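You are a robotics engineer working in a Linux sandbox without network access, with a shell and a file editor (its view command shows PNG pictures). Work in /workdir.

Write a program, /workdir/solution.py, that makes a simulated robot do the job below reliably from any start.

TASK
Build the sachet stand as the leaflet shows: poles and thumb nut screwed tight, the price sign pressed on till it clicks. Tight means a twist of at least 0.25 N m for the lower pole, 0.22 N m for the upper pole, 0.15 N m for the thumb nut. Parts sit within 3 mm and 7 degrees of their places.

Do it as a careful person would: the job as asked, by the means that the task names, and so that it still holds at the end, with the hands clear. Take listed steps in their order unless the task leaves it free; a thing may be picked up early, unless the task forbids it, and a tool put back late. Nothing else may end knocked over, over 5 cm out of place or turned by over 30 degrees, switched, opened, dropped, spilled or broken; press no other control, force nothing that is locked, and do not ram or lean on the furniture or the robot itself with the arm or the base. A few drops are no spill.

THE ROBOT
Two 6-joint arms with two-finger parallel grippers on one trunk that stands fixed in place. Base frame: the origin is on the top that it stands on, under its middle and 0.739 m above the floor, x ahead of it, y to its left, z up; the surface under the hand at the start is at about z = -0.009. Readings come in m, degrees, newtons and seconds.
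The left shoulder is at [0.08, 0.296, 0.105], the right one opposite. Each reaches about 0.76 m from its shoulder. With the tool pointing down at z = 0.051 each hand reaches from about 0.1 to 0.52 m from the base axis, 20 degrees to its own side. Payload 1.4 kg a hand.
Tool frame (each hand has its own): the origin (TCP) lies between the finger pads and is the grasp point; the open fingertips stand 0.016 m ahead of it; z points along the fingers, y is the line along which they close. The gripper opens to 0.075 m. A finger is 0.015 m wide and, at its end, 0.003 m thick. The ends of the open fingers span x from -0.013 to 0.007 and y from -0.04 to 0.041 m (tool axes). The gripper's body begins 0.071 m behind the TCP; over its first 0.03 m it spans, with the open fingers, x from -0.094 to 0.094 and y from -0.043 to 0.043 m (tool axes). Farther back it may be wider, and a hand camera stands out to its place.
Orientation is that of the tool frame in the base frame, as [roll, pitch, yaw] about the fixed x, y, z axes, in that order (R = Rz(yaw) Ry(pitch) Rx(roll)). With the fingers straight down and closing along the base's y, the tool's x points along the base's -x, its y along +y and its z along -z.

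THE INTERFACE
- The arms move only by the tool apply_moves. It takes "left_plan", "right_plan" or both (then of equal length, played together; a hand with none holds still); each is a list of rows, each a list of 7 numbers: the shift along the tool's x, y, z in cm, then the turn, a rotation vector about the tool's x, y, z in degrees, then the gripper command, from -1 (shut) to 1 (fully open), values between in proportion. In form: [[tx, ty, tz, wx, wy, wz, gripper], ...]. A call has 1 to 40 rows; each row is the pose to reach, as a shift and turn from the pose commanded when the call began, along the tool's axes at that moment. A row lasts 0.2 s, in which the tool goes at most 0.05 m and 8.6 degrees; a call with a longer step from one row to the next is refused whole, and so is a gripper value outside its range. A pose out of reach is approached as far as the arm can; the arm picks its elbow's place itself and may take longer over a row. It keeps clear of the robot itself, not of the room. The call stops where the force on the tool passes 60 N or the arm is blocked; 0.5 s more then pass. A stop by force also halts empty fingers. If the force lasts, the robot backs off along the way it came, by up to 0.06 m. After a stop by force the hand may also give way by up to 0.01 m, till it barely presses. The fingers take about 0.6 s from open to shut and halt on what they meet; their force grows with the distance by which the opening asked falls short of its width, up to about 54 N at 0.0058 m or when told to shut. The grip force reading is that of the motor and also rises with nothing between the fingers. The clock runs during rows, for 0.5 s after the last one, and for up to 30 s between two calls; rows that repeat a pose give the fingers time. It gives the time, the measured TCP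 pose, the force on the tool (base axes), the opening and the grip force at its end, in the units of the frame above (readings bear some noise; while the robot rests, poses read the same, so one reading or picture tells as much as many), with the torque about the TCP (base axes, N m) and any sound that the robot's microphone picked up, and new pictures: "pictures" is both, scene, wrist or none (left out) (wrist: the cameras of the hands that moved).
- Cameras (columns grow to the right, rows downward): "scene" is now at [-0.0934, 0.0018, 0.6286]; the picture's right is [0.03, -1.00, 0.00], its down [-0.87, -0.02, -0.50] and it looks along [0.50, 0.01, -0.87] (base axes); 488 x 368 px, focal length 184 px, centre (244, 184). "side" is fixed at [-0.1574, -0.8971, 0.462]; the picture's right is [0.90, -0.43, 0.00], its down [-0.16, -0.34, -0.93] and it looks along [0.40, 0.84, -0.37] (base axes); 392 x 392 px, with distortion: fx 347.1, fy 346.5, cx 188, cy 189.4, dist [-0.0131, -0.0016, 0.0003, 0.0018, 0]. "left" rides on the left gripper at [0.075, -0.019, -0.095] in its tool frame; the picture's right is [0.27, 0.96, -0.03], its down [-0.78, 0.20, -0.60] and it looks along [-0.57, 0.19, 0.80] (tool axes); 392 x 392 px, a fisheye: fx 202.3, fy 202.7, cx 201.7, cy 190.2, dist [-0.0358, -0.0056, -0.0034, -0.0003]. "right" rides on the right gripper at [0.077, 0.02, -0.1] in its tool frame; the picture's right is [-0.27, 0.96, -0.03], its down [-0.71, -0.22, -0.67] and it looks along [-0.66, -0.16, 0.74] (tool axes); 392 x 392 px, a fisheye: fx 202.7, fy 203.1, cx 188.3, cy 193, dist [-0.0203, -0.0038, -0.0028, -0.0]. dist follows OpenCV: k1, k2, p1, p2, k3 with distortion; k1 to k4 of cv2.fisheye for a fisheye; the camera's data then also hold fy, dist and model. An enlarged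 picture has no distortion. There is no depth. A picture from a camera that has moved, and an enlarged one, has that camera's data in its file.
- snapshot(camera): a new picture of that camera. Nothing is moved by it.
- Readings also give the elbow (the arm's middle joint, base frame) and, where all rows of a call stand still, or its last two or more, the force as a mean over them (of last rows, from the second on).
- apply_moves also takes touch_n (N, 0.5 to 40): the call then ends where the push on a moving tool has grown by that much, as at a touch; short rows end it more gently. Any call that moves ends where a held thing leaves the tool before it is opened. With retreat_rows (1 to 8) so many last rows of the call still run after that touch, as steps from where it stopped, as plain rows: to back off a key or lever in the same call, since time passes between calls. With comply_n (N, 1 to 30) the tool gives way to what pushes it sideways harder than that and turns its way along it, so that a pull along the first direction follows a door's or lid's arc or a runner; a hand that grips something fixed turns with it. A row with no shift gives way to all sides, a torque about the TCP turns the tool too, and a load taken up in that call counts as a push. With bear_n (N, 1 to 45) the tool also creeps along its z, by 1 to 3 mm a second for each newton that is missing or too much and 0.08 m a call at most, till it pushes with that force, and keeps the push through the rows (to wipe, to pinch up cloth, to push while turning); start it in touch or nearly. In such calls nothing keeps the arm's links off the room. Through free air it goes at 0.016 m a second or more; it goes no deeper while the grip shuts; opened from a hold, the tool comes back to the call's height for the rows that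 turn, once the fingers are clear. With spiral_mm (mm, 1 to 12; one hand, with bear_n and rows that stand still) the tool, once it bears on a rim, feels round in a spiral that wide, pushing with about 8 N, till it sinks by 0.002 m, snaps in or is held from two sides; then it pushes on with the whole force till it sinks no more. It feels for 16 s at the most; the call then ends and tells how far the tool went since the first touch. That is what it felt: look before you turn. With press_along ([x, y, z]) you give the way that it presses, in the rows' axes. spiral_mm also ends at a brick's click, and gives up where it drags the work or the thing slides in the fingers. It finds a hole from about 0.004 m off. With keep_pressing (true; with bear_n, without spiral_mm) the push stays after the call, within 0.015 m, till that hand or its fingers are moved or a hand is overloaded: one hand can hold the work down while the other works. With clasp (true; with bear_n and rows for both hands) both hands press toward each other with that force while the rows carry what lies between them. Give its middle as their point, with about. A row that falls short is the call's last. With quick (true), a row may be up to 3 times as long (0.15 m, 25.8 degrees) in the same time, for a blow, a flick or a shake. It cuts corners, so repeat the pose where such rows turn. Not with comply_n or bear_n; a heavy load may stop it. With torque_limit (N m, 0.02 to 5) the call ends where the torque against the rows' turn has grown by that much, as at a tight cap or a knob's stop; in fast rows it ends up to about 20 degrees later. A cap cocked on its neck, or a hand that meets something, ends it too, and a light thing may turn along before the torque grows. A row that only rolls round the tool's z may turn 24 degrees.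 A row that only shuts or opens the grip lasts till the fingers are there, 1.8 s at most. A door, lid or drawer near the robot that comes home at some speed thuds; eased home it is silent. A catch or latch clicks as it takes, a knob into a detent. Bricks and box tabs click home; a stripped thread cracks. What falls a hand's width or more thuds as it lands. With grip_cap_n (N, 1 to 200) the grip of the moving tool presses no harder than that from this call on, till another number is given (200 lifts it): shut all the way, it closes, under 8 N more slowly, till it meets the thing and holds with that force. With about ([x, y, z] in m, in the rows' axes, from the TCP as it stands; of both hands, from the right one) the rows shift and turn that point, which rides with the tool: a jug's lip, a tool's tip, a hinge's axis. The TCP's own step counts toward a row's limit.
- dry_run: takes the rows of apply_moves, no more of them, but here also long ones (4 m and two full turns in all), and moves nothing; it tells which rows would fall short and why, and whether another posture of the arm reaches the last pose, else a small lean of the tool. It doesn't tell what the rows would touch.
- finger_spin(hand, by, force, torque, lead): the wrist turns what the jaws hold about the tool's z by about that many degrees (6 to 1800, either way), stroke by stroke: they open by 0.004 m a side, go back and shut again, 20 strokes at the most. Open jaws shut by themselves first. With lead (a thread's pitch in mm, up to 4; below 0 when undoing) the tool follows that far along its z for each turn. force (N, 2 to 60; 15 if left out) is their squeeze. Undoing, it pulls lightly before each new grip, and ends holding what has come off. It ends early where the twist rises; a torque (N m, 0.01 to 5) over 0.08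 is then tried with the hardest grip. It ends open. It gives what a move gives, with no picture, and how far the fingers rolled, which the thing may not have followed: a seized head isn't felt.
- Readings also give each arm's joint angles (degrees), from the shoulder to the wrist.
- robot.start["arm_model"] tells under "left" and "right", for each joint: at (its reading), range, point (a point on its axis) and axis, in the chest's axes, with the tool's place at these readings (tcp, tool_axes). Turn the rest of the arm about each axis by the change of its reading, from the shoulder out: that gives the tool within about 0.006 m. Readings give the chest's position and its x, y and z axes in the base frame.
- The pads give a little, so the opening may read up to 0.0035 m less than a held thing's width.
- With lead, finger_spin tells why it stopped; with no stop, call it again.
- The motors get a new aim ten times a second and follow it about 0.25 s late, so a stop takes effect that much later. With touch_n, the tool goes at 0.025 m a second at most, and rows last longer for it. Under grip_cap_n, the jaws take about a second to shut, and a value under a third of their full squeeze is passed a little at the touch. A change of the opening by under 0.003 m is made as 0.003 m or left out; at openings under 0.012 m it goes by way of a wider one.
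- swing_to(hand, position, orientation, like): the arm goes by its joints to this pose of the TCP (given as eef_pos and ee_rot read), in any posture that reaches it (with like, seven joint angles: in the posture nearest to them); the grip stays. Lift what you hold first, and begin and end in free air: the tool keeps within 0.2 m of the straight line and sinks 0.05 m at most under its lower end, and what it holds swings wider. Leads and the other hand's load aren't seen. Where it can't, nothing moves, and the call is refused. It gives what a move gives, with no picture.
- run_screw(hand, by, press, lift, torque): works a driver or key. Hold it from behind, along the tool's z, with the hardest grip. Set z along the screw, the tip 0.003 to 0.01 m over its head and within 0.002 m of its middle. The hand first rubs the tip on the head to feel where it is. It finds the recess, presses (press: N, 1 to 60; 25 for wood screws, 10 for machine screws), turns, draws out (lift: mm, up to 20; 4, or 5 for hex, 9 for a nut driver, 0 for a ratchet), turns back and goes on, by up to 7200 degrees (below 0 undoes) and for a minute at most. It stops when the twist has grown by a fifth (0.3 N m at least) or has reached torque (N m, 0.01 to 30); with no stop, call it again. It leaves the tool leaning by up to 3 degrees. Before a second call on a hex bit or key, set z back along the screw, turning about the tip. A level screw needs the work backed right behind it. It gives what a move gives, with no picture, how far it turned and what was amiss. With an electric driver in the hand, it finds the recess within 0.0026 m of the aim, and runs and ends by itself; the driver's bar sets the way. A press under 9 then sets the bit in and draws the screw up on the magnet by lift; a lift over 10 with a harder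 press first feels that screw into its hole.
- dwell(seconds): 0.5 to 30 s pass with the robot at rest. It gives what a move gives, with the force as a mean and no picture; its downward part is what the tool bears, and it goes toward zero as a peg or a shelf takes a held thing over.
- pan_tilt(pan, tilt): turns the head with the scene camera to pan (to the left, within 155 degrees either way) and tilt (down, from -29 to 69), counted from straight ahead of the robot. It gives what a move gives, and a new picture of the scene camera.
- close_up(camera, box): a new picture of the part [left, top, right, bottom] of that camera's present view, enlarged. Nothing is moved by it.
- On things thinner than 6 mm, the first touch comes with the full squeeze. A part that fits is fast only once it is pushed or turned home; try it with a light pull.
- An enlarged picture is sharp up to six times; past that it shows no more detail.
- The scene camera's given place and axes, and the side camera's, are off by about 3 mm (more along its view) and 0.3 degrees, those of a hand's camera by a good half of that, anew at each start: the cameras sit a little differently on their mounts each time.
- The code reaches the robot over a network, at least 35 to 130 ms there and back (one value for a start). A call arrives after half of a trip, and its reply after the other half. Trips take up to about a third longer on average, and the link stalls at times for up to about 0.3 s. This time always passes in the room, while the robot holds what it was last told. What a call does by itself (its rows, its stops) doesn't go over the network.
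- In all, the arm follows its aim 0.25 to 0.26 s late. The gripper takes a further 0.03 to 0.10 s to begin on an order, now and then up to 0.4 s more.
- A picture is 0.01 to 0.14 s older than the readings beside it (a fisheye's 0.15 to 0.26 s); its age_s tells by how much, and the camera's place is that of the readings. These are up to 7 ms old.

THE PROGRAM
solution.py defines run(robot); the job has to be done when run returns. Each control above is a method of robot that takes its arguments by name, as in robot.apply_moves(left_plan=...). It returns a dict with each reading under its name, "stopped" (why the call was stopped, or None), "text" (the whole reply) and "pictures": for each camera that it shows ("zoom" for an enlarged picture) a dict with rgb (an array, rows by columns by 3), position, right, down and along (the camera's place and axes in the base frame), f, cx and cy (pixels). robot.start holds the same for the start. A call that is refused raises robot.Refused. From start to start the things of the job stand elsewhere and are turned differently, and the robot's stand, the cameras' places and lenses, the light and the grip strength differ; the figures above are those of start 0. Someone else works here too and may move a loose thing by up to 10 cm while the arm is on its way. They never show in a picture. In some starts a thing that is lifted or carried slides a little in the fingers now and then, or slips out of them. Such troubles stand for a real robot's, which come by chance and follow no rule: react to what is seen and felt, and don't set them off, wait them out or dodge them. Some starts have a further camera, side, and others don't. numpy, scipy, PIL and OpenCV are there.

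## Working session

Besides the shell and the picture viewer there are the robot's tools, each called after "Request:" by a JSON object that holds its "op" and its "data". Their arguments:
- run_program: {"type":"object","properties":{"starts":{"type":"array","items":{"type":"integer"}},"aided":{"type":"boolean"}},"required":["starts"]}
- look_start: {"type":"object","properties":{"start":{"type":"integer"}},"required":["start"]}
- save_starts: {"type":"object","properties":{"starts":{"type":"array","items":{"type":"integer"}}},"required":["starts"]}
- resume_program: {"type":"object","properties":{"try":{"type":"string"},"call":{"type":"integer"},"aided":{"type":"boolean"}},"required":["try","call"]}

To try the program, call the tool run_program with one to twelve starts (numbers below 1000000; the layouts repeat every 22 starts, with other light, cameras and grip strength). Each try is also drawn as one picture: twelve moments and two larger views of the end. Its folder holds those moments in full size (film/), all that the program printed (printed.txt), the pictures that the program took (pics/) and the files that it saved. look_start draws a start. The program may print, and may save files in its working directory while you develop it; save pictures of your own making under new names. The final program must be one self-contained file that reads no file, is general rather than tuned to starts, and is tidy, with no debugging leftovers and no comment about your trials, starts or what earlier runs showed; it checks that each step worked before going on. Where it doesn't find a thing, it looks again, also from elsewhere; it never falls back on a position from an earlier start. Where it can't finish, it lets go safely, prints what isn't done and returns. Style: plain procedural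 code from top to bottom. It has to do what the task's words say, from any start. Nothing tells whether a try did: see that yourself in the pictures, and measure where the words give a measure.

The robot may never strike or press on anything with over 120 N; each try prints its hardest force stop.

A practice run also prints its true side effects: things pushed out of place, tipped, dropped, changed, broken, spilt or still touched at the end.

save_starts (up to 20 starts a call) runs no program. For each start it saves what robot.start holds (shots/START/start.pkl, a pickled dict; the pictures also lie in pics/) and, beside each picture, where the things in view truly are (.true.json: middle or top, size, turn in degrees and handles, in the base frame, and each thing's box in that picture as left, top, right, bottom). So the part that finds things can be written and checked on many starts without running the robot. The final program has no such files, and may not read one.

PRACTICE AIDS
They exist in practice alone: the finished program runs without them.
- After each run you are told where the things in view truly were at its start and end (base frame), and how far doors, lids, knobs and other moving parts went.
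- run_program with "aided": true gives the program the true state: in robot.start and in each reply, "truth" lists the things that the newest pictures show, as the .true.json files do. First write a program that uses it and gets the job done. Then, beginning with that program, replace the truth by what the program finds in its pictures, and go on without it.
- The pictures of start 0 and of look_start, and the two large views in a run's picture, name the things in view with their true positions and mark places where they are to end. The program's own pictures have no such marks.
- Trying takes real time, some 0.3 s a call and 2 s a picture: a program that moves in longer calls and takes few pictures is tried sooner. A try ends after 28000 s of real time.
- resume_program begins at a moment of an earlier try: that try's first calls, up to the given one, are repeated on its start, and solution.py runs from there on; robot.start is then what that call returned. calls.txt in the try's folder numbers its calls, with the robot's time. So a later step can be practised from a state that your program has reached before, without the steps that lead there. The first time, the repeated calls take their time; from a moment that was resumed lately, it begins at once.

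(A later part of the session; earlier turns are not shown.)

```bash
cd /workdir && cat src/f_*.py
```

```text
# ---------------------------------------------------------------- moving

def beads(link, start, end, radius, count):
    return [(link, *point, radius) for point in np.linspace(start, end, count)]


def finger_beads():
    rows = [(13, -3, 2, 3), (8, -8, 3, 3), (2, -13, 4, 3.2), (-6, -19, 4, 4), (-16, -26, 4, 5.5), (-28, -35, 4, 7.5), (-44, -50, 4, 10),
            (-60, -72, 5, 11)]
    return np.array([(x, radius * 0.7 - 0.6, z, radius) for z, back, count, radius in rows for x in np.linspace(7 - radius, back, count)]) * MM


FINGER_BEADS = finger_beads()
ARM_BEADS = np.array(
    beads(1, (0, 0, 70), (0, 0, 264), 55, 5) + beads(2, (30, 0, 45), (245, 0, 60), 52, 6) + beads(3, (0, 0, -40), (0, 0, -74), 44, 2)
    + beads(3, (35, 0, -70), (60, 0, -70), 40, 2) + beads(5, (-44, 0, -170), (-44, 0, -105), 35, 4)
    + beads(5, (0, 0, -125), (60, 0, -118), 16, 4) + beads(5, (88, -18, -110), (88, 18, -110), 23, 2)
    + [bead for x in (-81, -56, -30, -4) for bead in beads(5, (x, -31, -83), (x, 31, -83), 16, 4)])
OPEN_HAND = [(5, body) for body in hand_solids(75, 3)]
MAST = [(np.eye(4), disc(50, 0, 100), 1), (shift(0, 0, 0.1) @ turn("y", -14), disc(30, 0, 600), 1)]


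def things(spared):
    """What stands on and round the table, as (pose, body, growth)."""
    return [(where(W.table) @ T, body, 1) for T, body in W.scenery + W.clutter] + [
        (where(part), body, size()) for part in W.parts for body in part.kind.bodies
        if part.found and not any(part is other for other in spared)]


def obstacles(arm, spared, parked=False):
    """Everything that this arm must not touch; the other arm is taken where it is, or else as parked."""
    bodies = things([*spared] + [part for part in W.parts if part.parent is arm])
    other = other_arm(arm)
    links = link_poses(other.base.pose, parking(other) if parked else true_joints(other, other.q))
    return bodies + [(links[k], body, 1) for k, body in ARM_SOLIDS + OPEN_HAND]


def distance_to(bodies, points):
    """How far each point is from the nearest of the bodies; 0.2 m at the most."""
    flat = points.reshape(-1, 3).T.astype(np.float32, order="C")
    nearest, low, high = np.full(flat.shape[1], 0.2, np.float32), flat.min(1), flat.max(1)
    for T, body, growth in bodies:
        middle = T[:3, 3] + T[:3, :3] @ body.middle * growth
        if norm(middle - middle.clip(low, high)) < norm(body.half) + 0.12:
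            x, y, z = np.abs(np.float32(T[:3, :3].T) @ (flat - np.float32(middle)[:, None]))
            x, y, z = (value - float(half * growth) for value, half in zip((np.sqrt(x * x + y * y), 0, z) if body.turned else (x, y, z), body.half))
            outside = np.sqrt(np.maximum(x, 0) ** 2 + np.maximum(y, 0) ** 2 + np.maximum(z, 0) ** 2)
            nearest = np.minimum(nearest, outside + np.minimum(np.maximum(np.maximum(x, y), z), 0))
    return nearest.reshape(points.shape[:-1])


def clearance(arm, q, bodies, opening=None, load=True):
    """For each set of true joint angles, the least distance to the bodies, to the table and to the robot itself."""
    links = link_poses(arm.base.pose, np.atleast_2d(q))
    finger = FINGER_BEADS + [0, (arm.opening if opening is None else opening) / 2, 0, 0]
    hand = [finger, finger * [1, -1, 1, 1]]
    for part in W.parts:
        if part.parent is arm and load:
            points = carry(scaled(part.pose), part.kind.corners[::max(3, len(part.kind.corners) // 24) | 1])
            hand.append(np.c_[points, np.zeros(len(points))])
    groups = [(k, ARM_BEADS[ARM_BEADS[:, 0] == k, 1:] * MM) for k in (1, 2, 3, 5)] + [(5, np.vstack(hand))]
    points = np.concatenate([carry(links[k], group[:, :3]) for k, group in groups], axis=1)
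    radii, wrist = np.concatenate([group[:, 3] for _, group in groups]), (ARM_BEADS[:, 0] < 3).sum()
    own = distance_to(MAST, points)
    for k, body in ARM_SOLIDS[:3]:
        own[:, wrist:] = np.minimum(own[:, wrist:], distance_to([(np.eye(4), body, 1)], carry(inverse(links[k]), points[:, wrist:])))
    return [(distance - radii).min(1) for distance in (distance_to(bodies, points), points[..., 2] - W.table.pose[2, 3], own)]


def other_arm(arm):
    return W.arms[arm is W.arms[0]]


def true_joints(arm, q):
    return q + joint_errors(arm, q) @ W.x


def read_joints(arm, q):
    """What the motors read when the joints truly stand at q."""
    return q - joint_errors(arm, q) @ W.x


def order(control, **arguments):
    """Run one of the robot's controls and take in its readings."""
    W.reply = getattr(W.robot, control)(**arguments)
    for arm in W.arms:
        note_joints(arm, joints_for(arm.nominal, read_pose(W.reply, arm.name)))
        arm.opening = W.reply[arm.name + "_grip_width"]
    return W.reply


def send(arm, aims, **options):
    """Command the tool through these poses, one a row where a row can go so far. False if the robot stopped on the way."""
    aims = list(aims)
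    while aims:
        rows, row = [], np.zeros(6)
        while aims and len(rows) < 40 and norm(row[3:]) < 140 * DEG:
            step = gap(np.eye(4), inverse(arm.aim) @ aims[0]) - row
            excess = max(1, norm(step[:3]) / 0.045, norm(step[3:]) / (8 * DEG))
            row, aims = row + step / excess, aims if excess > 1 else aims[1:]
            rows.append([*(row[:3] * 100).tolist(), *(row[3:] / DEG).tolist(), arm.grip])
        reply = order("apply_moves", **{arm.name + "_plan": rows}, **options)
        arm.aim, arm.gripped = arm.aim @ nudged(np.eye(4), row), arm.grip
        if reply["stopped"] or "out of reach" in reply["text"]:
            short = norm((read_pose(reply, arm.name) - arm.aim)[:3, 3]) > 0.02
            relax(arm)
            if reply["stopped"] or short:
                return False
    return True


def between(arm, start, end, stride, swivel):
    """Joint angles from start (left out) to end, such that the tool goes so far (m, degrees) at most from one to the next."""
    tools = link_poses(arm.nominal, np.linspace(start, end, 13))[5]
    steps = np.array([gap(A, B) for A, B in zip(tools, tools[1:])])
    count = 12 * max(norm(steps[:, :3], axis=1).max() / stride, norm(steps[:, 3:], axis=1).max() / (swivel * DEG))
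    return np.linspace(start, end, int(max(count, np.abs(end - start).max() / (1.5 * swivel))) + 2)[1:]


def follow(arm, path, rest=1, free=True, **options):
    """Lead the motors along a path of joint angles, aiming as far ahead of it as their friction holds them back."""
    start = last = arm.q
    lead, sense, aims = joints_for(arm.nominal, arm.aim) - start, np.zeros(6), []
    for q in path:
        going, (back, forth) = np.abs(q - last) > 0.08, friction(arm, q)
        sense, last = np.where(going, np.sign(q - last), sense), np.where(going, q, last)
        lead = np.where(going, np.where(sense > 0, forth, back), lead)
        aims.append(np.clip(q + lead, *JOINT_RANGE))
    if not send(arm, link_poses(arm.nominal, np.array(aims + aims[-1:] * rest))[5], **options):
        return False
    short = np.clip(path[-1] - arm.q, -0.4, 0.4)
    if free and rest and not options and norm(W.reply[arm.name + "_contact_force"]) < 6:
        arm.drag = np.clip(arm.drag + np.array([sense < 0, sense > 0]) * short * 0.5, -0.7, 0.7)
    return True


def raised(arm, q, rise, back=0):
    """Joint angles that lift the tool from q and draw it back along its fingers."""
    return joints_for(arm.nominal, shift(0, 0, rise) @ link_poses(arm.nominal, q)[5] @ shift(0, 0, -back))


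def route(arm, goal):
    """Stops for the true joint angles on a way to the goal that keeps clear of everything, or None."""
    ends, bodies = np.array([true_joints(arm, arm.q), goal]), obstacles(arm, ())
    tight, places = np.array(clearance(arm, ends, bodies)) - 1.5 * MM, link_poses(arm.nominal, ends)[5][:, :3, 3]

    def clear(start, end):
        path = between(arm, start, end, 0.02, 8)
        away = norm(link_poses(arm.nominal, path)[5][:, None, :3, 3] - places, axis=2)
        wanted = (np.minimum(tight[:, None], 12 * MM) + 0.15 * np.maximum(away - 0.04, 0)).min(2)
        wanted[2] = min(tight[2].min(), 15 * MM)
        return (clearance(arm, path, bodies) >= np.minimum(wanted, 22 * MM)).all()

    trees = [[[q]] for q in ends]
    ideas, stops = [detours(arm, tree) for tree in trees], list(ends) if clear(*ends) else None
    for side in [0, 1] * 300:
        if stops:
            break
        way, q = next(ideas[side])
        q = np.clip(q, *(JOINT_RANGE + [[3], [-3]] + W.x[arm.offset]))
        if not np.isnan(q).any() and clear(way[-1], q):
            trees[side].append(way + [q])
            nearest = sorted(trees[1 - side], key=lambda other: norm((other[-1] - q)[:5]))[:4]
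            stops = next(((way + [q] + other[::-1])[::1 - 2 * side] for other in nearest if clear(q, other[-1])), None)
    for k in range(len(stops or ()) - 2, 0, -1):
        if clear(stops[k - 1], stops[k + 1]):
            del stops[k]
    return stops and stops[1:]


def travel(arm, goal, rest=3):
    """Bring the arm through free air to these true joint angles."""
    stops = route(arm, goal)
    if stops is None:
        return False
    stops = [read_joints(arm, stop) for stop in stops]
    return follow(arm, np.vstack([between(arm, a, b, 0.032, 5) for a, b in zip([arm.q] + stops, stops)]), rest)


def parking(arm):
    """Joint angles that fold the arm out of the other's way."""
    return np.array([-12.0, -25, 85, 80, 0, 0])


def viewpoints(arm, places, worth, height):
    """Free postures with the tool above a height, best first, and which of the places the hand's camera faces from each."""
    q = W.random.uniform([-110, -20, 60, 20, -45, -110], [60, 40, 125, 85, 45, 110], (5000, 6)) * [arm.side, 1, 1, 1, 1, 1]
    tools = link_poses(arm.base.pose, q)[5]
    seen = carry(inverse(tools @ arm.camera.pose), places)
    distance = norm(seen, axis=2)
    good = (seen[..., 2] > 0.7 * distance) & (seen[..., 1] < -0.05 * distance) & (distance < 0.42)
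    keep = np.argsort(-worth(good) * (tools[:, 2, 3] > height), kind="stable")[:300]
    keep = keep[np.min(clearance(arm, q[keep], obstacles(arm, ())), axis=0) > 0.055]
    return q[keep], good[keep]


def calibrate(arm, views):
    """Look at the coloured parts from very different postures, which shows the errors of the arm and of its camera."""
    parts = [part for part in W.parts if part.found and part.kind.colour in HUES and part.name != "nut"]
    places, done = np.array([where(part)[:3, 3] for part in parts]).reshape(-1, 3), [true_joints(arm, arm.q)]
    q, good = viewpoints(arm, places, lambda good: np.minimum(good.sum(1), 4), 0.1)
    worth = np.minimum(good.sum(1), 4)
    for _ in range(min(3 * views, len(q))):
        best = np.argmax(worth * np.min([norm((q - other) * [1, 2, 1, 1, 1.5, 0.6], axis=1) for other in done], axis=0))
        worth[best] = 0
        if len(done) <= views and travel(arm, q[best]):
            done.append(q[best])
            distance = norm(places - where(arm.camera)[:3, 3], axis=1)
            for k in sorted(np.flatnonzero(good[best]), key=lambda k: (parts[k].name == "hook", distance[k]))[:4]:
                look(arm.camera, parts[k], draws=8 * (len(done) < 4))


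def friction(arm, q):
    """By how many degrees each joint trails its aim at q, going backward and going forward."""
    reach = 0.79 * np.sin(q[1] * DEG) + 0.5 * np.sin((q[1] + q[2] - 14) * DEG)
    hand = 0.13 * np.sin((180 - q[1] - q[2] - q[3]) * DEG)
    band = [0.3, 0.3 + 0.9 * abs(reach + hand), 0.95, 0.5 + 5.5 * abs(hand), 0.62 + 0.7 * abs(np.sin(q[4] * DEG)), 0.52]
    return np.outer([-1, 1], band) - [0, 0.05, 0.15, 0, 0, 0] + arm.drag


def relax(arm):
    """Command the pose that the tool has got to, so that it presses on nothing."""
    pose = read_pose(W.reply, arm.name)
    if "now the measured" not in W.reply["text"]:
        with contextlib.suppress(W.robot.Refused):
            order("swing_to", hand=arm.name, position=W.reply[arm.name + "_eef_pos"], orientation=W.reply[arm.name + "_ee_rot"])
    arm.aim = pose


def park(arm):
    return np.abs(true_joints(arm, arm.q) - parking(arm)).max() < 3 or travel(arm, parking(arm), 0)


def allowed(arm, tool):
    """Whether the robot lets the tool go to a true pose near its own body; a pose that it refuses is barred from then on."""
    q = joints_for(arm.base.pose, tool)
    if min(clearance(arm, q, obstacles(arm, W.parts))[::2]) > 0.04:
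        return True
    folded = read_joints(arm, q) + [-arm.side, -1, 2, 2, 0, 0]
    steps = [gap(np.eye(4), inverse(arm.aim) @ T) for T in link_poses(arm.nominal, np.linspace(arm.q, folded, 7))[5]]
    rows = [[*(step[:3] * 100).tolist(), *(step[3:] / DEG).tolist(), arm.grip] for step in steps[1:]]
    try:
        answer = W.robot.dry_run(**{arm.name + "_plan": rows})["text"]
    except W.robot.Refused:
        return True
    if "last pose" in answer and "body" in answer:
        arm.barred.append(q)
        return False
    return True


def lookout(arm, choice):
    """Joint angles that leave the head a good view of the table; the two choices hide different spots."""
    return np.array([[-15.0 if arm.side > 0 else 0.0, 0, 60, 80, 0, 0], [-15.0, -42, 75, 80, 0, 0]][choice])


def detours(arm, ways):
    """Ideas for leading one of these ways on by a stop: first straight up or back from their start, then at random."""
    start = ways[0][0]
    for way in (0.04, 0), (0, 0.06), (0.1, 0), (0.05, 0.09), (0.2, 0):
        yield ways[0], raised(arm, start, *way)
    while True:
        way = ways[W.random.integers(len(ways))]
        yield way, way[-1] - [0, 22, 0, 0, 0, 0]
        yield way, way[-1] * [1, 0, 0, 0, 0, 1] + W.random.uniform([0, -35, 55, 30, 0, 0], [0, 10, 110, 85, 0, 0])
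        yield way, way[-1] + W.random.normal(0, [8, 8, 10, 15, 15, 25]) * W.random.uniform(0.3, 2)
```

```bash
cd /workdir && cat src/g_find.py
```

```text
# ---------------------------------------------------------------- finding

CELL = 0.0025
PLAN = np.stack(np.meshgrid(np.arange(-0.06, 0.72, CELL), np.arange(-0.78, 0.84, CELL), 0, indexing="ij"), -1)[:, :, 0]
FOOT_PLATE = kind("dark", [disc(69, 17.5, 18)])
SIGN_BASE = kind("red", KINDS["sign"].solids, [ring(4, 33)])


def panorama():
    """The head's view of the table, joined from enlarged pictures."""
    height, width = W.scene.lens["rgb"].shape[:2]
    boxes = [np.array([x, y, x + 0.25, y + 0.25]) * [width, height, width, height] for x in (0.02, 0.257, 0.494, 0.73) for y in (0.29, 0.53)]
    tiles = [W.robot.close_up(camera="scene", box=box.astype(int).tolist())["pictures"]["zoom"] for box in boxes]
    whole = dict(tiles[0], rgb=np.zeros((int(1.94 * height), int(3.8 * width), 3), np.uint8))
    for tile in tiles:
        k = whole["f"] / tile["f"]
        fitting = np.array([[k, 0, whole["cx"] - k * tile["cx"]], [0, k, whole["cy"] - k * tile["cy"]]])
        cv2.warpAffine(tile["rgb"], fitting, whole["rgb"].shape[1::-1], whole["rgb"], borderMode=cv2.BORDER_TRANSPARENT)
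    return developed(W.scene, whole)


def from_above(view):
    """The picture laid on the table's plan, with x along its rows; NaN where it doesn't reach."""
    pixels = pixels_of(view, carry(relation(W.table, view.camera)[0], PLAN.reshape(-1, 3)))
    return cv2.remap(cv2.GaussianBlur(view.rgb, (0, 0), 1), pixels.reshape(len(PLAN), -1, 2).astype(np.float32), None,
                     cv2.INTER_LINEAR, borderValue=(np.nan,) * 3)


def straight_edge(plan, facing, length, xs, ys):
    """The pose, within these bounds, of the best edge of this length beyond which it gets brighter, and its score (-1 to 1)."""
    level, best = np.log(plan.mean(2) + 25), []
    inside = (PLAN[..., :2] > [xs[0], ys[0]]).all(2) & (PLAN[..., :2] < [xs[1], ys[1]]).all(2)
    for angle in facing + np.arange(-25, 25.1, 0.7):
        across, along = turn("z", angle)[:2, :2].T
        rise = (across[0] * cv2.Sobel(level, -1, 0, 1, ksize=5) + across[1] * cv2.Sobel(level, -1, 1, 0, ksize=5)) / 128
        line = np.zeros((2 * int(length / CELL / 2) + 1,) * 2, np.float32)
        cv2.line(line, *[tuple(np.round(len(line) // 2 * (1 + way * along[::-1])).astype(int).tolist()) for way in (-1, 1)], 1)
        score = np.where(inside, cv2.filter2D(np.nan_to_num(np.clip(rise / 0.02 - 1, -1, 1)), -1, line / line.sum()), -1)
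        best.append((shift(*PLAN.reshape(-1, 3)[score.argmax()]) @ turn("z", angle), score.max()))
    return max(best, key=lambda edge: edge[1])


def map_room(view):
    """Find the side wall and the leaflets, which lean back from their lower edges."""
    plan = from_above(view)
    wall, score = straight_edge(plan, 90, 0.4, (0.3, 0.5), (0.3, 0.82))
    W.scenery = [(wall, block((8, 60), (-900, 900), (-50, 1200)))] * int(score > -0.3)
    dbg('WALL', score, wall[:2, 3], heading(wall[:, 0]))
    left = 0.45
    for _ in range(2):
        edge, score = straight_edge(plan, 0, 0.4, (0.3, 0.6), (left - 0.65, left))
        dbg('LEAFLET', score, edge[:2, 3], heading(edge[:, 0]))
        W.scenery += [(edge @ turn("y", 35), block((-3, 150), (-212, 212), (0, 320)))] * int(score > 0.2)
        left = edge[1, 3] - 0.45
    W.scenery += [(arm.nominal, block((-38, 38), (-102, 102), (0, 25))) for arm in W.arms]


def hidden(camera, points, pose=None):
    """Whether the robot or a known thing stands between the camera, here or at a pose, and each of these points of the table."""
    eye = inverse(where(camera) if pose is None else pose)
    rays, depth = carry(eye @ where(W.table), points), np.ones(len(points))
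    for T, solids, _ in blockers(camera, None) + [(where(W.table) @ T, [body], False) for T, body, *_ in W.scenery + MAST[:1]]:
        for body in solids:
            depth = np.minimum(depth, entry_depth(body.planes @ inverse(eye @ T), rays))
    return depth < 1


def map_clutter(view):
    """Take whatever else is coloured or brighter than the table for a low obstacle."""
    plan = np.nan_to_num(from_above(view))
    grey = plan.mean(2).clip(0, 255).astype(np.uint8)
    busy = (grey > 1.3 * cv2.medianBlur(grey, 41) + 12) | (np.max([tint(plan, colour) for colour in HUES], axis=0) > 0.33)
    covered = hidden(W.scene, PLAN[1::3, 1::3].reshape(-1, 3)).reshape(len(PLAN[1::3]), -1)
    covered = cv2.dilate(cv2.resize(covered.astype(np.uint8), grey.shape[::-1]) | (grey == 0), np.ones((7, 7)))
    outlines = cv2.findContours(cv2.dilate(busy.astype(np.uint8), np.ones((3, 3))), cv2.RETR_EXTERNAL, cv2.CHAIN_APPROX_NONE)[0]
    W.clutter = [(T, body) for T, body in W.clutter if hidden(W.scene, T[None, :3, 3])[0]]
    for line in outlines:
        (column, row), radius = cv2.minEnclosingCircle(line)
        if 2.2 < radius < 55 and cv2.contourArea(line) > 0.8 * radius ** 2 and covered[line[:, 0, 1], line[:, 0, 0]].mean() < 0.5:
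            W.clutter.append((shift(*PLAN[round(row), round(column)]), disc(radius * CELL / MM, 0, 20, sides=8)))


def resting(part, rotation):
    """The pose in which a part, so turned, lies on the plane z = 0 with its middle over the origin."""
    corners = carry(scaled(rotation), np.vstack([body.corners for body in part.kind.bodies]))
    return shift(*-carry(scaled(rotation), part.kind.middle[None])[0, :2], -corners[:, 2].min()) @ rotation


def tipped(part, angle):
    """The rest of a part that has tipped over by this angle."""
    return resting(part, turn("y", abs(angle) / 40) @ turn("x", angle) if part.name == "hook" else turn("y", angle))


def on_plane(view, pixels, height):
    """The points at a height over the table that these pixels show."""
    eye = relation(view.camera, W.table)[0]
    rays = rays_of(view, pixels) @ eye[:3, :3].T
    return eye[:3, 3] + rays * (height - eye[2, 3]) / rays[:, 2:]


def guesses(view, part, spots):
    """Scored poses near the spots where the part's outline lies on edges of the picture, for each way that it can rest."""
    shape, eye = FOOT_PLATE if part.name == "foot" else part.kind, relation(W.table, view.camera)[0]
    slope = slopes(view, shape.colour, 2) @ [1, 1j]
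    grain = slope ** 2 / (np.abs(slope) ** 2 + (0.05 if shape.colour in HUES else 0.02) ** 2)
    long = part.name == "hook" or part.name.endswith("pole")
    rests = [(angle, tipped(part, angle)) for angle in {"foot": [0], "hook": [0, 90, -90]}.get(part.name, [0, 90])]
    for spot, seen in zip(spots, carry(eye, spots + [0, 0, 0.012])):
        pixel, reach = pixels_of(view, seen[None])[0], 0.024 * view.f / seen[2]
        (left, top), (right, bottom) = (np.maximum([pixel - reach, pixel + reach], 0) / 2).astype(int)
        near = grain[top:bottom, left:right]
        if near.size and (np.abs(near).mean() > 0.03 or part.name == "foot"):
            across = np.angle(near.sum()) / 2
            way = heading(np.subtract(*on_plane(view, np.array([pixel, pixel + [-np.sin(across), np.cos(across)]]), 0.012)))
            for angle, rest in rests:
                for yaw in [0] if not angle and part.name != "hook" else [way, way + 180] if long else range(0, 180, 30):
                    pose = shift(*spot) @ turn("z", yaw) @ rest
                    edges = outline(view, shape, eye @ pose, [], 60)
                    if edges.share > 0.5:
                        moved, score = best_shift(view, edges, np.eye(2) * (reach / 3) ** 2)
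                        middle = carry(scaled(pose), shape.middle[None])
                        step = on_plane(view, pixels_of(view, carry(eye, middle)) + moved, middle[0, 2]) - middle
                        yield score, shift(*step[0]) @ pose


def place_of(part, pose):
    return carry(scaled(pose), part.kind.middle[None])[0]


def shows_marks(fit):
    return fit is not None and fit.edges.mark.any() and fit.weight[fit.edges.mark].mean() > 0.25


def refined(view, part, pose):
    """A guess fitted to the picture: its score, and its pose on the table."""
    reset(part, W.table, pose, FRESH)
    fit = match(view, part, spread((2, 2, 0), (0, 0, 15)), 10) if part.name == "hub" else match(view, part, LYING, 2)
    if fit is None or fit.share < 0.45:
        return 0, pose
    middle, seen = place_of(part, pose), relation(view.camera, W.table)[0] @ fit.pose
    spin = turn("z", heading((seen @ inverse(pose))[:, 0]))
    pose = shift(*on_plane(view, pixels_of(view, place_of(part, fit.pose)[None]), middle[2])[0]) @ spin @ shift(*-middle) @ pose
    score = fit.support * fit.share ** 0.3 + 0.03 * pose[2, 2] + 0.05 * (part.name == "upper pole")
    dbg('MARK', part.name, round(score, 2), pose[:3, 3], fit.edges.mark.any() and round(fit.weight[fit.edges.mark].mean(), 2), round(fit.weight[~fit.edges.mark].mean(), 2))
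    if pose[2, 2] > 0.5 and part.name == "sign":
        bored = Record(**dict(vars(part), kind=SIGN_BASE))
        return score, pose @ tipped(part, 180 * shows_marks(match(view, bored, LYING)))
    if pose[2, 2] > 0.5 and part.name == "hub" and not shows_marks(fit):
        return fit.weight[~fit.edges.mark].mean() - 0.25, pose @ tipped(part, 180)
    return score - 0.3 * (part.name == "collar" and pose[2, 2] > 0.5 and not shows_marks(fit)), pose


def sightings(view, part, spots):
    """The best of the guesses that differ from each other, as (score, pose on the table, part's name)."""
    tried = []
    for score, pose in sorted(guesses(view, part, spots), key=lambda guess: -guess[0]):
        alike = [other for other in tried if norm(place_of(part, other) - place_of(part, pose)) < 0.02]
        if score > 0.2 and len(alike) < 6 and all(norm(gap(other, pose)[3:]) > 20 * DEG for other in alike):
            tried.append(pose)
            yield *((score, pose) if part.name == "foot" else refined(view, part, pose)), part.name
            if len(tried) == (48 if part.name == "hook" else 9):
                return


FRESH = spread((3, 3, 0.2), (0.1, 0.1, 8))


def scan(view, spots):
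    """Look for all missing parts at those of the spots that the picture shows. Returns which it shows, and the doubtful sightings."""
    pixels, doubtful = pixels_of(view, carry(relation(W.table, view.camera)[0], spots)), []
    for colours in (HUES, ("white", "steel")):
        shown = ((pixels > 0) & (pixels < view.rgb.shape[1::-1])).all(1) & ~hidden(view.camera, spots + [0, 0, 0.02])
        missing = {part.name: part for part in W.parts if not part.found and part.parent is W.table and part.kind.colour in colours}
        options = [option for part in missing.values() for option in sightings(view, part, spots[shown])]
        for score, pose, name in sorted(options, key=lambda option: -option[0]):
            part = next((part for part in W.parts if part.name == name and not part.found and part.parent is W.table), None)
            taken = [(where(other), body, size()) for other in W.parts if other.found for body in other.kind.bodies]
            if part and distance_to(taken, place_of(part, where(W.table) @ pose)[None])[0] > 9 * MM:
                reset(part, W.table, pose @ turn("z", heading(part.pose[:, 0]) * (name == "foot")), FRESH)
                covered = any(other.parent is part for other in W.parts)
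                part.found = score > SURE.get(part.kind.colour, 0.6) and (covered or judge(view, part) is not False)
                doubtful += [(score, place_of(part, pose))] * (not part.found)
                dbg('OPTION', name, round(score, 2), pose[:3, 3], round(heading(pose[:, 0])), round(pose[2, 2], 1), part.found)
    return shown, doubtful


SURE = {"steel": 0.5, "white": 0.4, "blue": 0.48}


def peek(spots, interest):
    """Move a hand so that its camera shows as many of the interesting spots as can be, and return that picture."""
    options = []
    for arm in W.arms:
        for q, good in itertools.islice(zip(*viewpoints(arm, spots, lambda good: good @ interest, 0.17)), 12):
            eye = link_poses(arm.base.pose, q)[5] @ arm.camera.pose
            options.append((interest[good] @ ~hidden(arm.camera, spots[good] + [0, 0, 0.02], eye), arm, q, spots[good]))
    for _, arm, q, places in sorted(options, key=lambda option: -option[0]):
        if len(places) and travel(arm, q):
            return close_up(arm.camera, carry(relation(W.table, arm.camera)[0], places), 0.02)
    return None


def table_spots():
    spots = PLAN[::12, ::12].reshape(-1, 3)
    reach = np.min([norm(spots - arm.nominal[:3, 3], axis=1) for arm in W.arms], axis=0)
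    return spots[(reach < 0.64) & (spots[:, 1] > -0.62) & (distance_to([(T, body, 1) for T, body in W.scenery] + MAST, spots + [0, 0, 0.01]) > 0)]


def search(part, rounds=9):
    """Look for a missing part from the head, and then from the hands where it is likely to be or the head can't see."""
    dbg('SEARCH', part.name)
    spots = table_spots()
    prior = 1 + 4 * (norm((spots - where(part)[:3, 3])[:, :2], axis=1) < 0.13)
    interest = prior.astype(float)
    for count in range(rounds):
        for arm in W.arms * (count < 2):
            travel(arm, lookout(arm, count), 1)
        view = panorama()
        shown, doubtful = scan(view, spots)
        map_clutter(view)
        if part.found:
            return True
        interest = np.minimum(interest, np.where(shown, 0.05, 99) * prior)
        if count == 1:
            for score, place in doubtful:
                interest[norm(spots - place, axis=1).argmin()] += 60 * score ** 2
        view = count and peek(spots, interest)
        if view:
            interest[scan(view, spots)[0]] *= 0.02
    return part.found


def survey():
    """Raise the arms, find the room and the parts, and learn the arms' errors."""
    for arm in W.arms:
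        stops = [arm.q, raised(arm, arm.q, 0.1), lookout(arm, 0)]
        follow(arm, np.vstack([between(arm, a, b, 0.03, 5) for a, b in zip(stops, stops[1:])]))
    W.head.pose = lens_pose(order("pan_tilt", pan=3, tilt=60)["pictures"]["scene"])
    view = panorama()
    map_room(view)
    scan(view, table_spots())
    map_clutter(view)
    for arm in W.arms:
        relax(arm)
    for arm in W.arms:
        calibrate(arm, 4)
        park(arm)
    map_room(view)
    for part in W.parts:
        if not part.found:
            search(part)
```

```bash
cd /workdir && cat src/g_handling.py
```

```text
# ---------------------------------------------------------------- handling

HELD = spread((2, 0.3, 2), (1, 5, 1))


def named(name):
    return next(part for part in W.parts if part.name == name)


def up(height):
    return shift(0, 0, height)


def trace(arm, tools, rest=1, **options):
    """Lead the tool through these true poses, one a row, after the fingers have got to their opening."""
    path = joints_for(arm.base.pose, np.array(tools))
    if np.isnan(path).any():
        return False
    sense, arm.sense = arm.sense, np.clip(arm.sense + (path[-1] - true_joints(arm, arm.q)) / 0.3, -1, 1)
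    path, arm.sense = [read_joints(arm, q) for q in path], sense
    return follow(arm, [arm.q] * (arm.grip != arm.gripped) + path, rest, **options)


def glide(arm, goal, stride=0.008, rest=1, **options):
    """Move the tool in a straight line to a true pose."""
    start = where(arm)
    step = gap(start, goal)
    count = int(max(norm(step[:3]) / stride, norm(step[3:]) / (4 * DEG))) + 1
    return trace(arm, [nudged(start, step * k / count) for k in range(1, count + 1)], rest, **options)


def settle(arm, goal, tolerance):
    """Correct what friction has left of the way to the goal. False if the tool stays far off."""
    for _ in range(2):
        if norm(gap(where(arm), goal)[:3]) > tolerance:
            glide(arm, goal)
    return norm(gap(where(arm), goal)[:3]) < 3 * tolerance


def set_opening(arm, width):
    arm.grip = float(np.clip(2 * width / 0.075 - 1, -1, 1))


def work_fingers(arm, width, **options):
    set_opening(arm, width)
    send(arm, [arm.aim] * 2, **options)


def pinch(x, z, azimuth, tilt, depth):
    """Tool pose in a part's frame: the fingers close across the point (x, 0, z), which lies depth beyond the TCP (mm)."""
    return shift(x * MM, 0, z * MM) @ turn("z", azimuth) @ turn("y", 180 - tilt) @ shift(0, 0, -depth * MM)


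def low_pinch(x, azimuth, tilt, depth, gap_mm):
    """A pinch whose fingertips stay so far above the part's underside."""
    return pinch(x, gap_mm + (16 - depth) * np.cos(tilt * DEG) + 7 * abs(np.sin(tilt * DEG)), azimuth, tilt, depth)


def rate(arm, tools, spared, opening, *others):
    """How good each tool pose is, together with its others, from the distance to joint stops and obstacles; below 0 if it won't do."""
    q = joints_for(arm.base.pose, np.array([tools, *others]))
    margin = joint_margin(q - W.x[arm.offset]).min(0)
    for barred in arm.barred:
        margin[np.abs(q - barred).max(2).min(0) < 9] = 0
    score, able = np.full(len(tools), -1.0), np.flatnonzero(margin > 2.5)
    if len(able):
        room, floor, own = (value.reshape(len(q), -1).min(0) for value in
                            clearance(arm, q[:, able].reshape(-1, 6), obstacles(arm, spared, True), opening, load=False))
        ease = np.minimum(margin[able], 12) / 12 + 1 - np.abs(q[0, able, 4:]).sum(1) / 250
        space = np.minimum(np.minimum(room, (own + 0.012) * 0.3), 0.015) / 0.005
        score[able] = np.where(floor > 0, space + np.where(space > 0.1, ease, 0.9), -1)
    return score


def all_round(grasps):
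    return (turn("z", np.arange(0, 360, 15))[:, None] @ np.array(grasps)).reshape(-1, 4, 4)


def grasps_of(part):
    """Every way to take the part off the table as it lies."""
    lean, tilts = quarters(tilt_of(part, where(part))), (-40, -30, -15, 0, 20, 40)
    if part.name == "hook":
        nubs = [pinch(66.75 * size(), (17.8 + 3.75 * abs(np.tan(tilt * DEG))) * size() + 0.9, 90 * side, tilt * side, 16)
                for side in (-1, 1) for tilt in (lean * np.array([0.54, 0.6]) if lean else (-45, -25, 0, 25, 45))]
        if not lean:
            return np.array(nubs + [low_pinch(x, azimuth, tilt, 8, 3) for x in (20, 35, 52) for azimuth in (0, 180) for tilt in tilts])
        flank = up(8.9 * MM * size()) @ turn("x", -lean)
        return np.array(nubs + [flank @ pinch(35, 0, azimuth, tilt, 14.5) for azimuth in (0, 180) for tilt in (-25, 0, 25)])
    if part.name.endswith("pole"):
        aslant = [pinch(2 * np.sign(tilt), 56, 0, tilt, 11) for tilt in (-60, -55, -50, 55, 60, 65)]
        across = [pinch(0, z, 0, side + tilt, 11.5) for z in (25, 45) for side in (-90, 90) for tilt in (-30, -10, 10, 30)]
        return all_round([pinch(0, 58, 0, tilt, 8) for tilt in ((0, 15, 30) if part.name == "lower pole" else (35,))] + aslant + across)
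    if lean == 90:
        return all_round([pinch(0, part.kind.height / 2 / MM, 0, side + tilt, 11) for side in (-90, 90) for tilt in tilts])
    return inverse(tipped(part, lean)) @ all_round([low_pinch(0, 0, tilt, 11, max(1.5, part.kind.height / MM - 15)) for tilt in tilts])


def span(part):
    """How wide the fingers open for the part."""
    return min(0.075, width_of(part) + 0.018)


def rate_grasps(arm, part, poses, grasps):
    """Scores, poses by grasps, for taking the part where it would lie. A hook's small nub is the second choice."""
    poses = np.reshape(poses, (-1, 1, 4, 4))
    tools = poses @ grasps
    slope = np.abs(tools[..., 2, 1])
    score, level = np.full(slope.shape, -1.0), (slope < (0.3 if part.name.endswith("pole") else 0.1)) & (tools[..., 2, 2] < -0.35)
    score[level] = rate(arm, tools[level], [part], span(part), standoff(part, poses, tools, 0.05)[level], up(0.035) @ tools[level])
    return score * (1 - slope) * (1 - 0.6 * (part.name == "hook") * (poses[..., 2, 2] > 0.995) * np.abs(grasps[:, 0, 1]))


def free_places(part, count):
    """Poses on bare table, between the arms, where there is room for the part."""
    spots = W.random.uniform([0.15, -0.32, 0], [0.42, 0.32, 0], (20 * count, 3))
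    room = distance_to(things([part]) + MAST, carry(where(W.table), spots + [0, 0, 0.005])) - part.kind.radius
    spots = spots[np.argsort(-np.minimum(room, 0.02), kind="stable")[:count]]
    return np.array([where(W.table) @ shift(*spot) @ turn("z", W.random.uniform(0, 360)) for spot in spots])


def best_transfer(part, pose, places, worth):
    """The best way to move the part from a pose to each of the places, as (score, arm, grasp, place), best first."""
    options, grasps = [], grasps_of(part)
    for arm in W.arms:
        here = rate_grasps(arm, part, pose, grasps)[0]
        some = [k for k in np.argsort(-here - W.random.uniform(0, 1, len(here)))[:16] if here[k] > 0]
        if some:
            there = np.minimum(rate_grasps(arm, part, places, grasps[some]), worth[:, None])
            score = np.minimum(there, here[some] + there / 10 - 0.1)
            options += [(row.max(), arm, grasps[some[row.argmax()]], place) for row, place in zip(score, places) if row.max() > 0]
    return sorted(options, key=lambda option: -option[0])


def plan_transfer(part, arm, finals):
    """The first move of those that bring the part upright to where the arm can take it by one of the final grasps."""
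    lean, goals = quarters(tilt_of(part, where(part))), free_places(part, 200)
    short = 0 if part.name.endswith("pole") else 12 if part.name == "hook" or lean == 180 else 25
    worth = np.maximum(rate_grasps(arm, part, goals @ tipped(part, 0), finals[::1 + len(finals) // 9]).max(1), 2.1 * bool(lean))
    goals, worth = goals[worth > 2] @ tipped(part, lean - np.sign(lean) * (90 - short)), worth[worth > 2]
    options = best_transfer(part, where(part), goals, worth)[:1]
    if options and options[0][0] > 3.3:
        return options[0]
    halts = free_places(part, 60) @ tipped(part, lean)
    for score, mover, grasp, place in best_transfer(part, where(part), halts, np.full(len(halts), 9))[:30]:
        if options and max(option[0] for option in options) >= min(score - 1, 3.2):
            break
        options += [(min(score, onward[0]) - 1, mover, grasp, place) for onward in best_transfer(part, place, goals, worth)[:1]]
    return max(options, key=lambda option: option[0], default=None)


def go_to(arm, tool):
    """Travel to a true pose; one that can't be got to is barred from then on."""
    q = joints_for(arm.base.pose, tool)
    if joint_margin(q) < -8:
        return False
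    if not travel(arm, q):
        arm.barred.append(q)
        return False
    return True


def check_grip(arm, part):
    """See how the part sits in the fingers, where it may have slid. False if it has left them."""
    if not holds(arm, part):
        return lose(part)
    loosen(part, HELD / 5)
    if not look(arm.camera, part, draws=4):
        look(arm.camera, part, 3 * HELD, 30)
    return True


def slid(part):
    """Whether the held part has moved so far in the fingers that it has to be taken anew."""
    off = gap(np.eye(4), part.pose @ part.grasp)
    return norm(off[:3]) > 5 * MM or part.pose[:3, 2] @ part.grasp[2, :3] < np.cos(9 * DEG)


def let_go(arm, part):
    """Take the load off the arm, then open the fingers: first a little, so that they steady the part, then wide."""
    send(arm, [read_pose(W.reply, arm.name)] * 2)
    work_fingers(arm, max(width_of(part) + 4 * MM, 0.0125))
    work_fingers(arm, span(part))


def pick(arm, part, grasp):
    """Take the part off the table by this grasp and lift it."""
    part.grasp, part.rest = grasp, resting(part, where(part))
    set_opening(arm, span(part))
    if not go_to(arm, standoff(part, where(part), where(part) @ grasp, 0.05)):
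        return False
    if look(arm.camera, part, draws=6) is False:
        return lose(part)
    glide(arm, standoff(part, where(part), where(part) @ grasp, 0.02), rest=2)
    if not look(arm.camera, part, draws=2):
        return lose(part)
    glide(arm, where(part) @ grasp, 0.005)
    if not settle(arm, where(part) @ grasp, 1.2 * MM):
        arm.barred.append(true_joints(arm, arm.q))
        return False
    work_fingers(arm, 0)
    attach(part, arm, spread((0.7, 0.8, 0.5), 0.8))
    off = gap(np.eye(4), part.pose @ grasp)
    part.pose, part.play = nudged(np.eye(4), off * [1, 0, 1, 0, 1, 0]) @ inverse(grasp), HELD
    if not holds(arm, part):
        work_fingers(arm, span(part))
    glide(arm, up(0.035) @ where(arm), rest=2)
    return check_grip(arm, part)


def set_down(arm, part, place):
    """Put the held part on the table at this pose and take the hand away."""
    if not go_to(arm, up(0.03) @ place @ inverse(part.pose)) or not check_grip(arm, part):
        return False
    look(W.scene, part)
    glide(arm, up(0.005) @ place @ inverse(part.pose))
    glide(arm, up(-0.002) @ place @ inverse(part.pose), 0.002, free=False)
    lean = tilt_of(part, place)
    place = shift(*(where(part) - place)[:2, 3], 0) @ place @ inverse(tipped(part, lean)) @ tipped(part, quarters(lean))
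    let_go(arm, part)
    reset(part, W.table, inverse(where(W.table)) @ place, spread((2, 2, 0.2), (0.1, 0.1, 3)))
    part.play = LYING
    glide(arm, standoff(part, place, where(arm), 0.05), rest=2)
    return not 5 < abs(lean) < 45 and look(arm.camera, part, draws=6) or lose(part)


def standoff(part, poses, tools, distance):
    """Tool poses so far short of a grasp: back along the fingers for a standing pole or a fallen hook, else straight up."""
    level = poses[..., 2:3, 2:3] > 0.5
    return np.where(level if part.name.endswith("pole") else ~level & (part.name == "hook"), tools @ up(-1.4 * distance), up(distance) @ tools)


def width_of(part):
    """The width that the fingers take, by the part's latest grasp."""
    return (np.abs(part.grasp[:3, 1]) @ [6.5 * MM, 7.5 * MM, 17.8 * MM] if part.name == "hook" else 2 * part.kind.solids[0].half[0]) * size()


def holds(arm, part):
    return part.parent is arm and abs(arm.opening + 1.5 * MM - width_of(part)) < 3.5 * MM


def lose(part):
    """The part is no longer where it was thought to be."""
    attach(part, W.table, spread(0, 0))
    part.found, part.play = False, LYING
    return False


def fetch(arm, part, finals):
    """Get the part into the arm's hand by one of the final grasps, after moving it about on the table if need be."""
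    if part.parent is arm and check_grip(arm, part) and not slid(part):
        return True
    for _ in range(24):
        if not all(map(put_away, W.arms)) or not (part.found or search(part)):
            return False
        scores = rate_grasps(arm, part, where(part), finals)[0] - 9 * (where(part)[2, 2] < 0.5)
        plan = None if scores.max() > 2.2 else plan_transfer(part, arm, finals)
        if scores.max() > max(0, plan[0] if plan else 0):
            plan = scores.max(), arm, finals[scores.argmax()], None
        if plan:
            carry_out(part, *plan)
        elif not make_room(part):
            dbg('PLAN', part.name, 'none')
            return False
        if plan and plan[3] is None and part.parent is arm and not slid(part):
            return True
    return False


def carry_out(part, score, arm, grasp, place):
    """Pick the part up by a grasp, and set it down at the place if there is one."""
    dbg('PLAN', part.name, round(score, 1), arm.name, grasp[2, 2].round(2), place is not None and np.r_[place[:3, 3], place[2, 2]])
    poses = [where(part)] + [place] * (place is not None)
    if park(other_arm(arm)) and all(allowed(arm, standoff(part, T, T @ grasp, z)) for T in poses for z in (0, 0.05)):
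        if recheck(poses) and pick(arm, part, grasp) and place is not None:
            set_down(arm, part, place)


def make_room(part):
    """Move the nearest loose part that may be in the way to another spot. False if there is none."""
    def away(poses):
        return norm(poses[..., :2, 3] - place_of(part, where(part))[:2], axis=-1)

    for other in sorted(loose_parts(), key=lambda other: away(where(other))):
        if other is not part and away(where(other)) < 0.19:
            places = free_places(other, 100) @ tipped(other, quarters(tilt_of(other, where(other))))
            for plan in best_transfer(other, where(other), places, 9 * (away(places) > 0.22))[:1]:
                carry_out(other, *plan)
                return True
    return False


def loose_parts():
    return [part for part in W.parts if part.found and part.parent is W.table and part.name != "foot"]


def put_away(arm):
    """Set down whatever the arm holds, the way it lay, on any bare spot that the arm can get to."""
    for part in W.parts:
        for _ in range(6):
            if part.parent is arm and check_grip(arm, part):
                places = free_places(part, 150) @ part.rest
                place = places[rate_grasps(arm, part, places, part.grasp[None]).argmax()]
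                if allowed(arm, place @ part.grasp):
                    set_down(arm, part, place)
    return not any(part.parent is arm for part in W.parts)


def recheck(poses):
    """Look whether the loose parts near these poses, and the tall one, are still where they were; search for one that isn't."""
    for part in loose_parts():
        before = where(part)
        near = min(norm((before - pose)[:2, 3]) for pose in poses) < 0.13
        if (near or part.name == "upper pole") and in_sight(W.scene, part) > 0.7 and look(W.scene, part, draws=2) is False and not part.faint:
            lose(part)
            part.faint = search(part) and norm((where(part) - before)[:3, 3]) < 0.01
            return False
    return True


def tilt_of(part, pose):
    """By how many degrees a part in this pose has tipped over; a hook does so to one side or the other."""
    return heading(pose[2, [2, 1]]) if part.name == "hook" else np.degrees(np.arccos(pose[2, 2].clip(-1, 1)))


def quarters(angle):
    return 90 * round(angle / 90)
```

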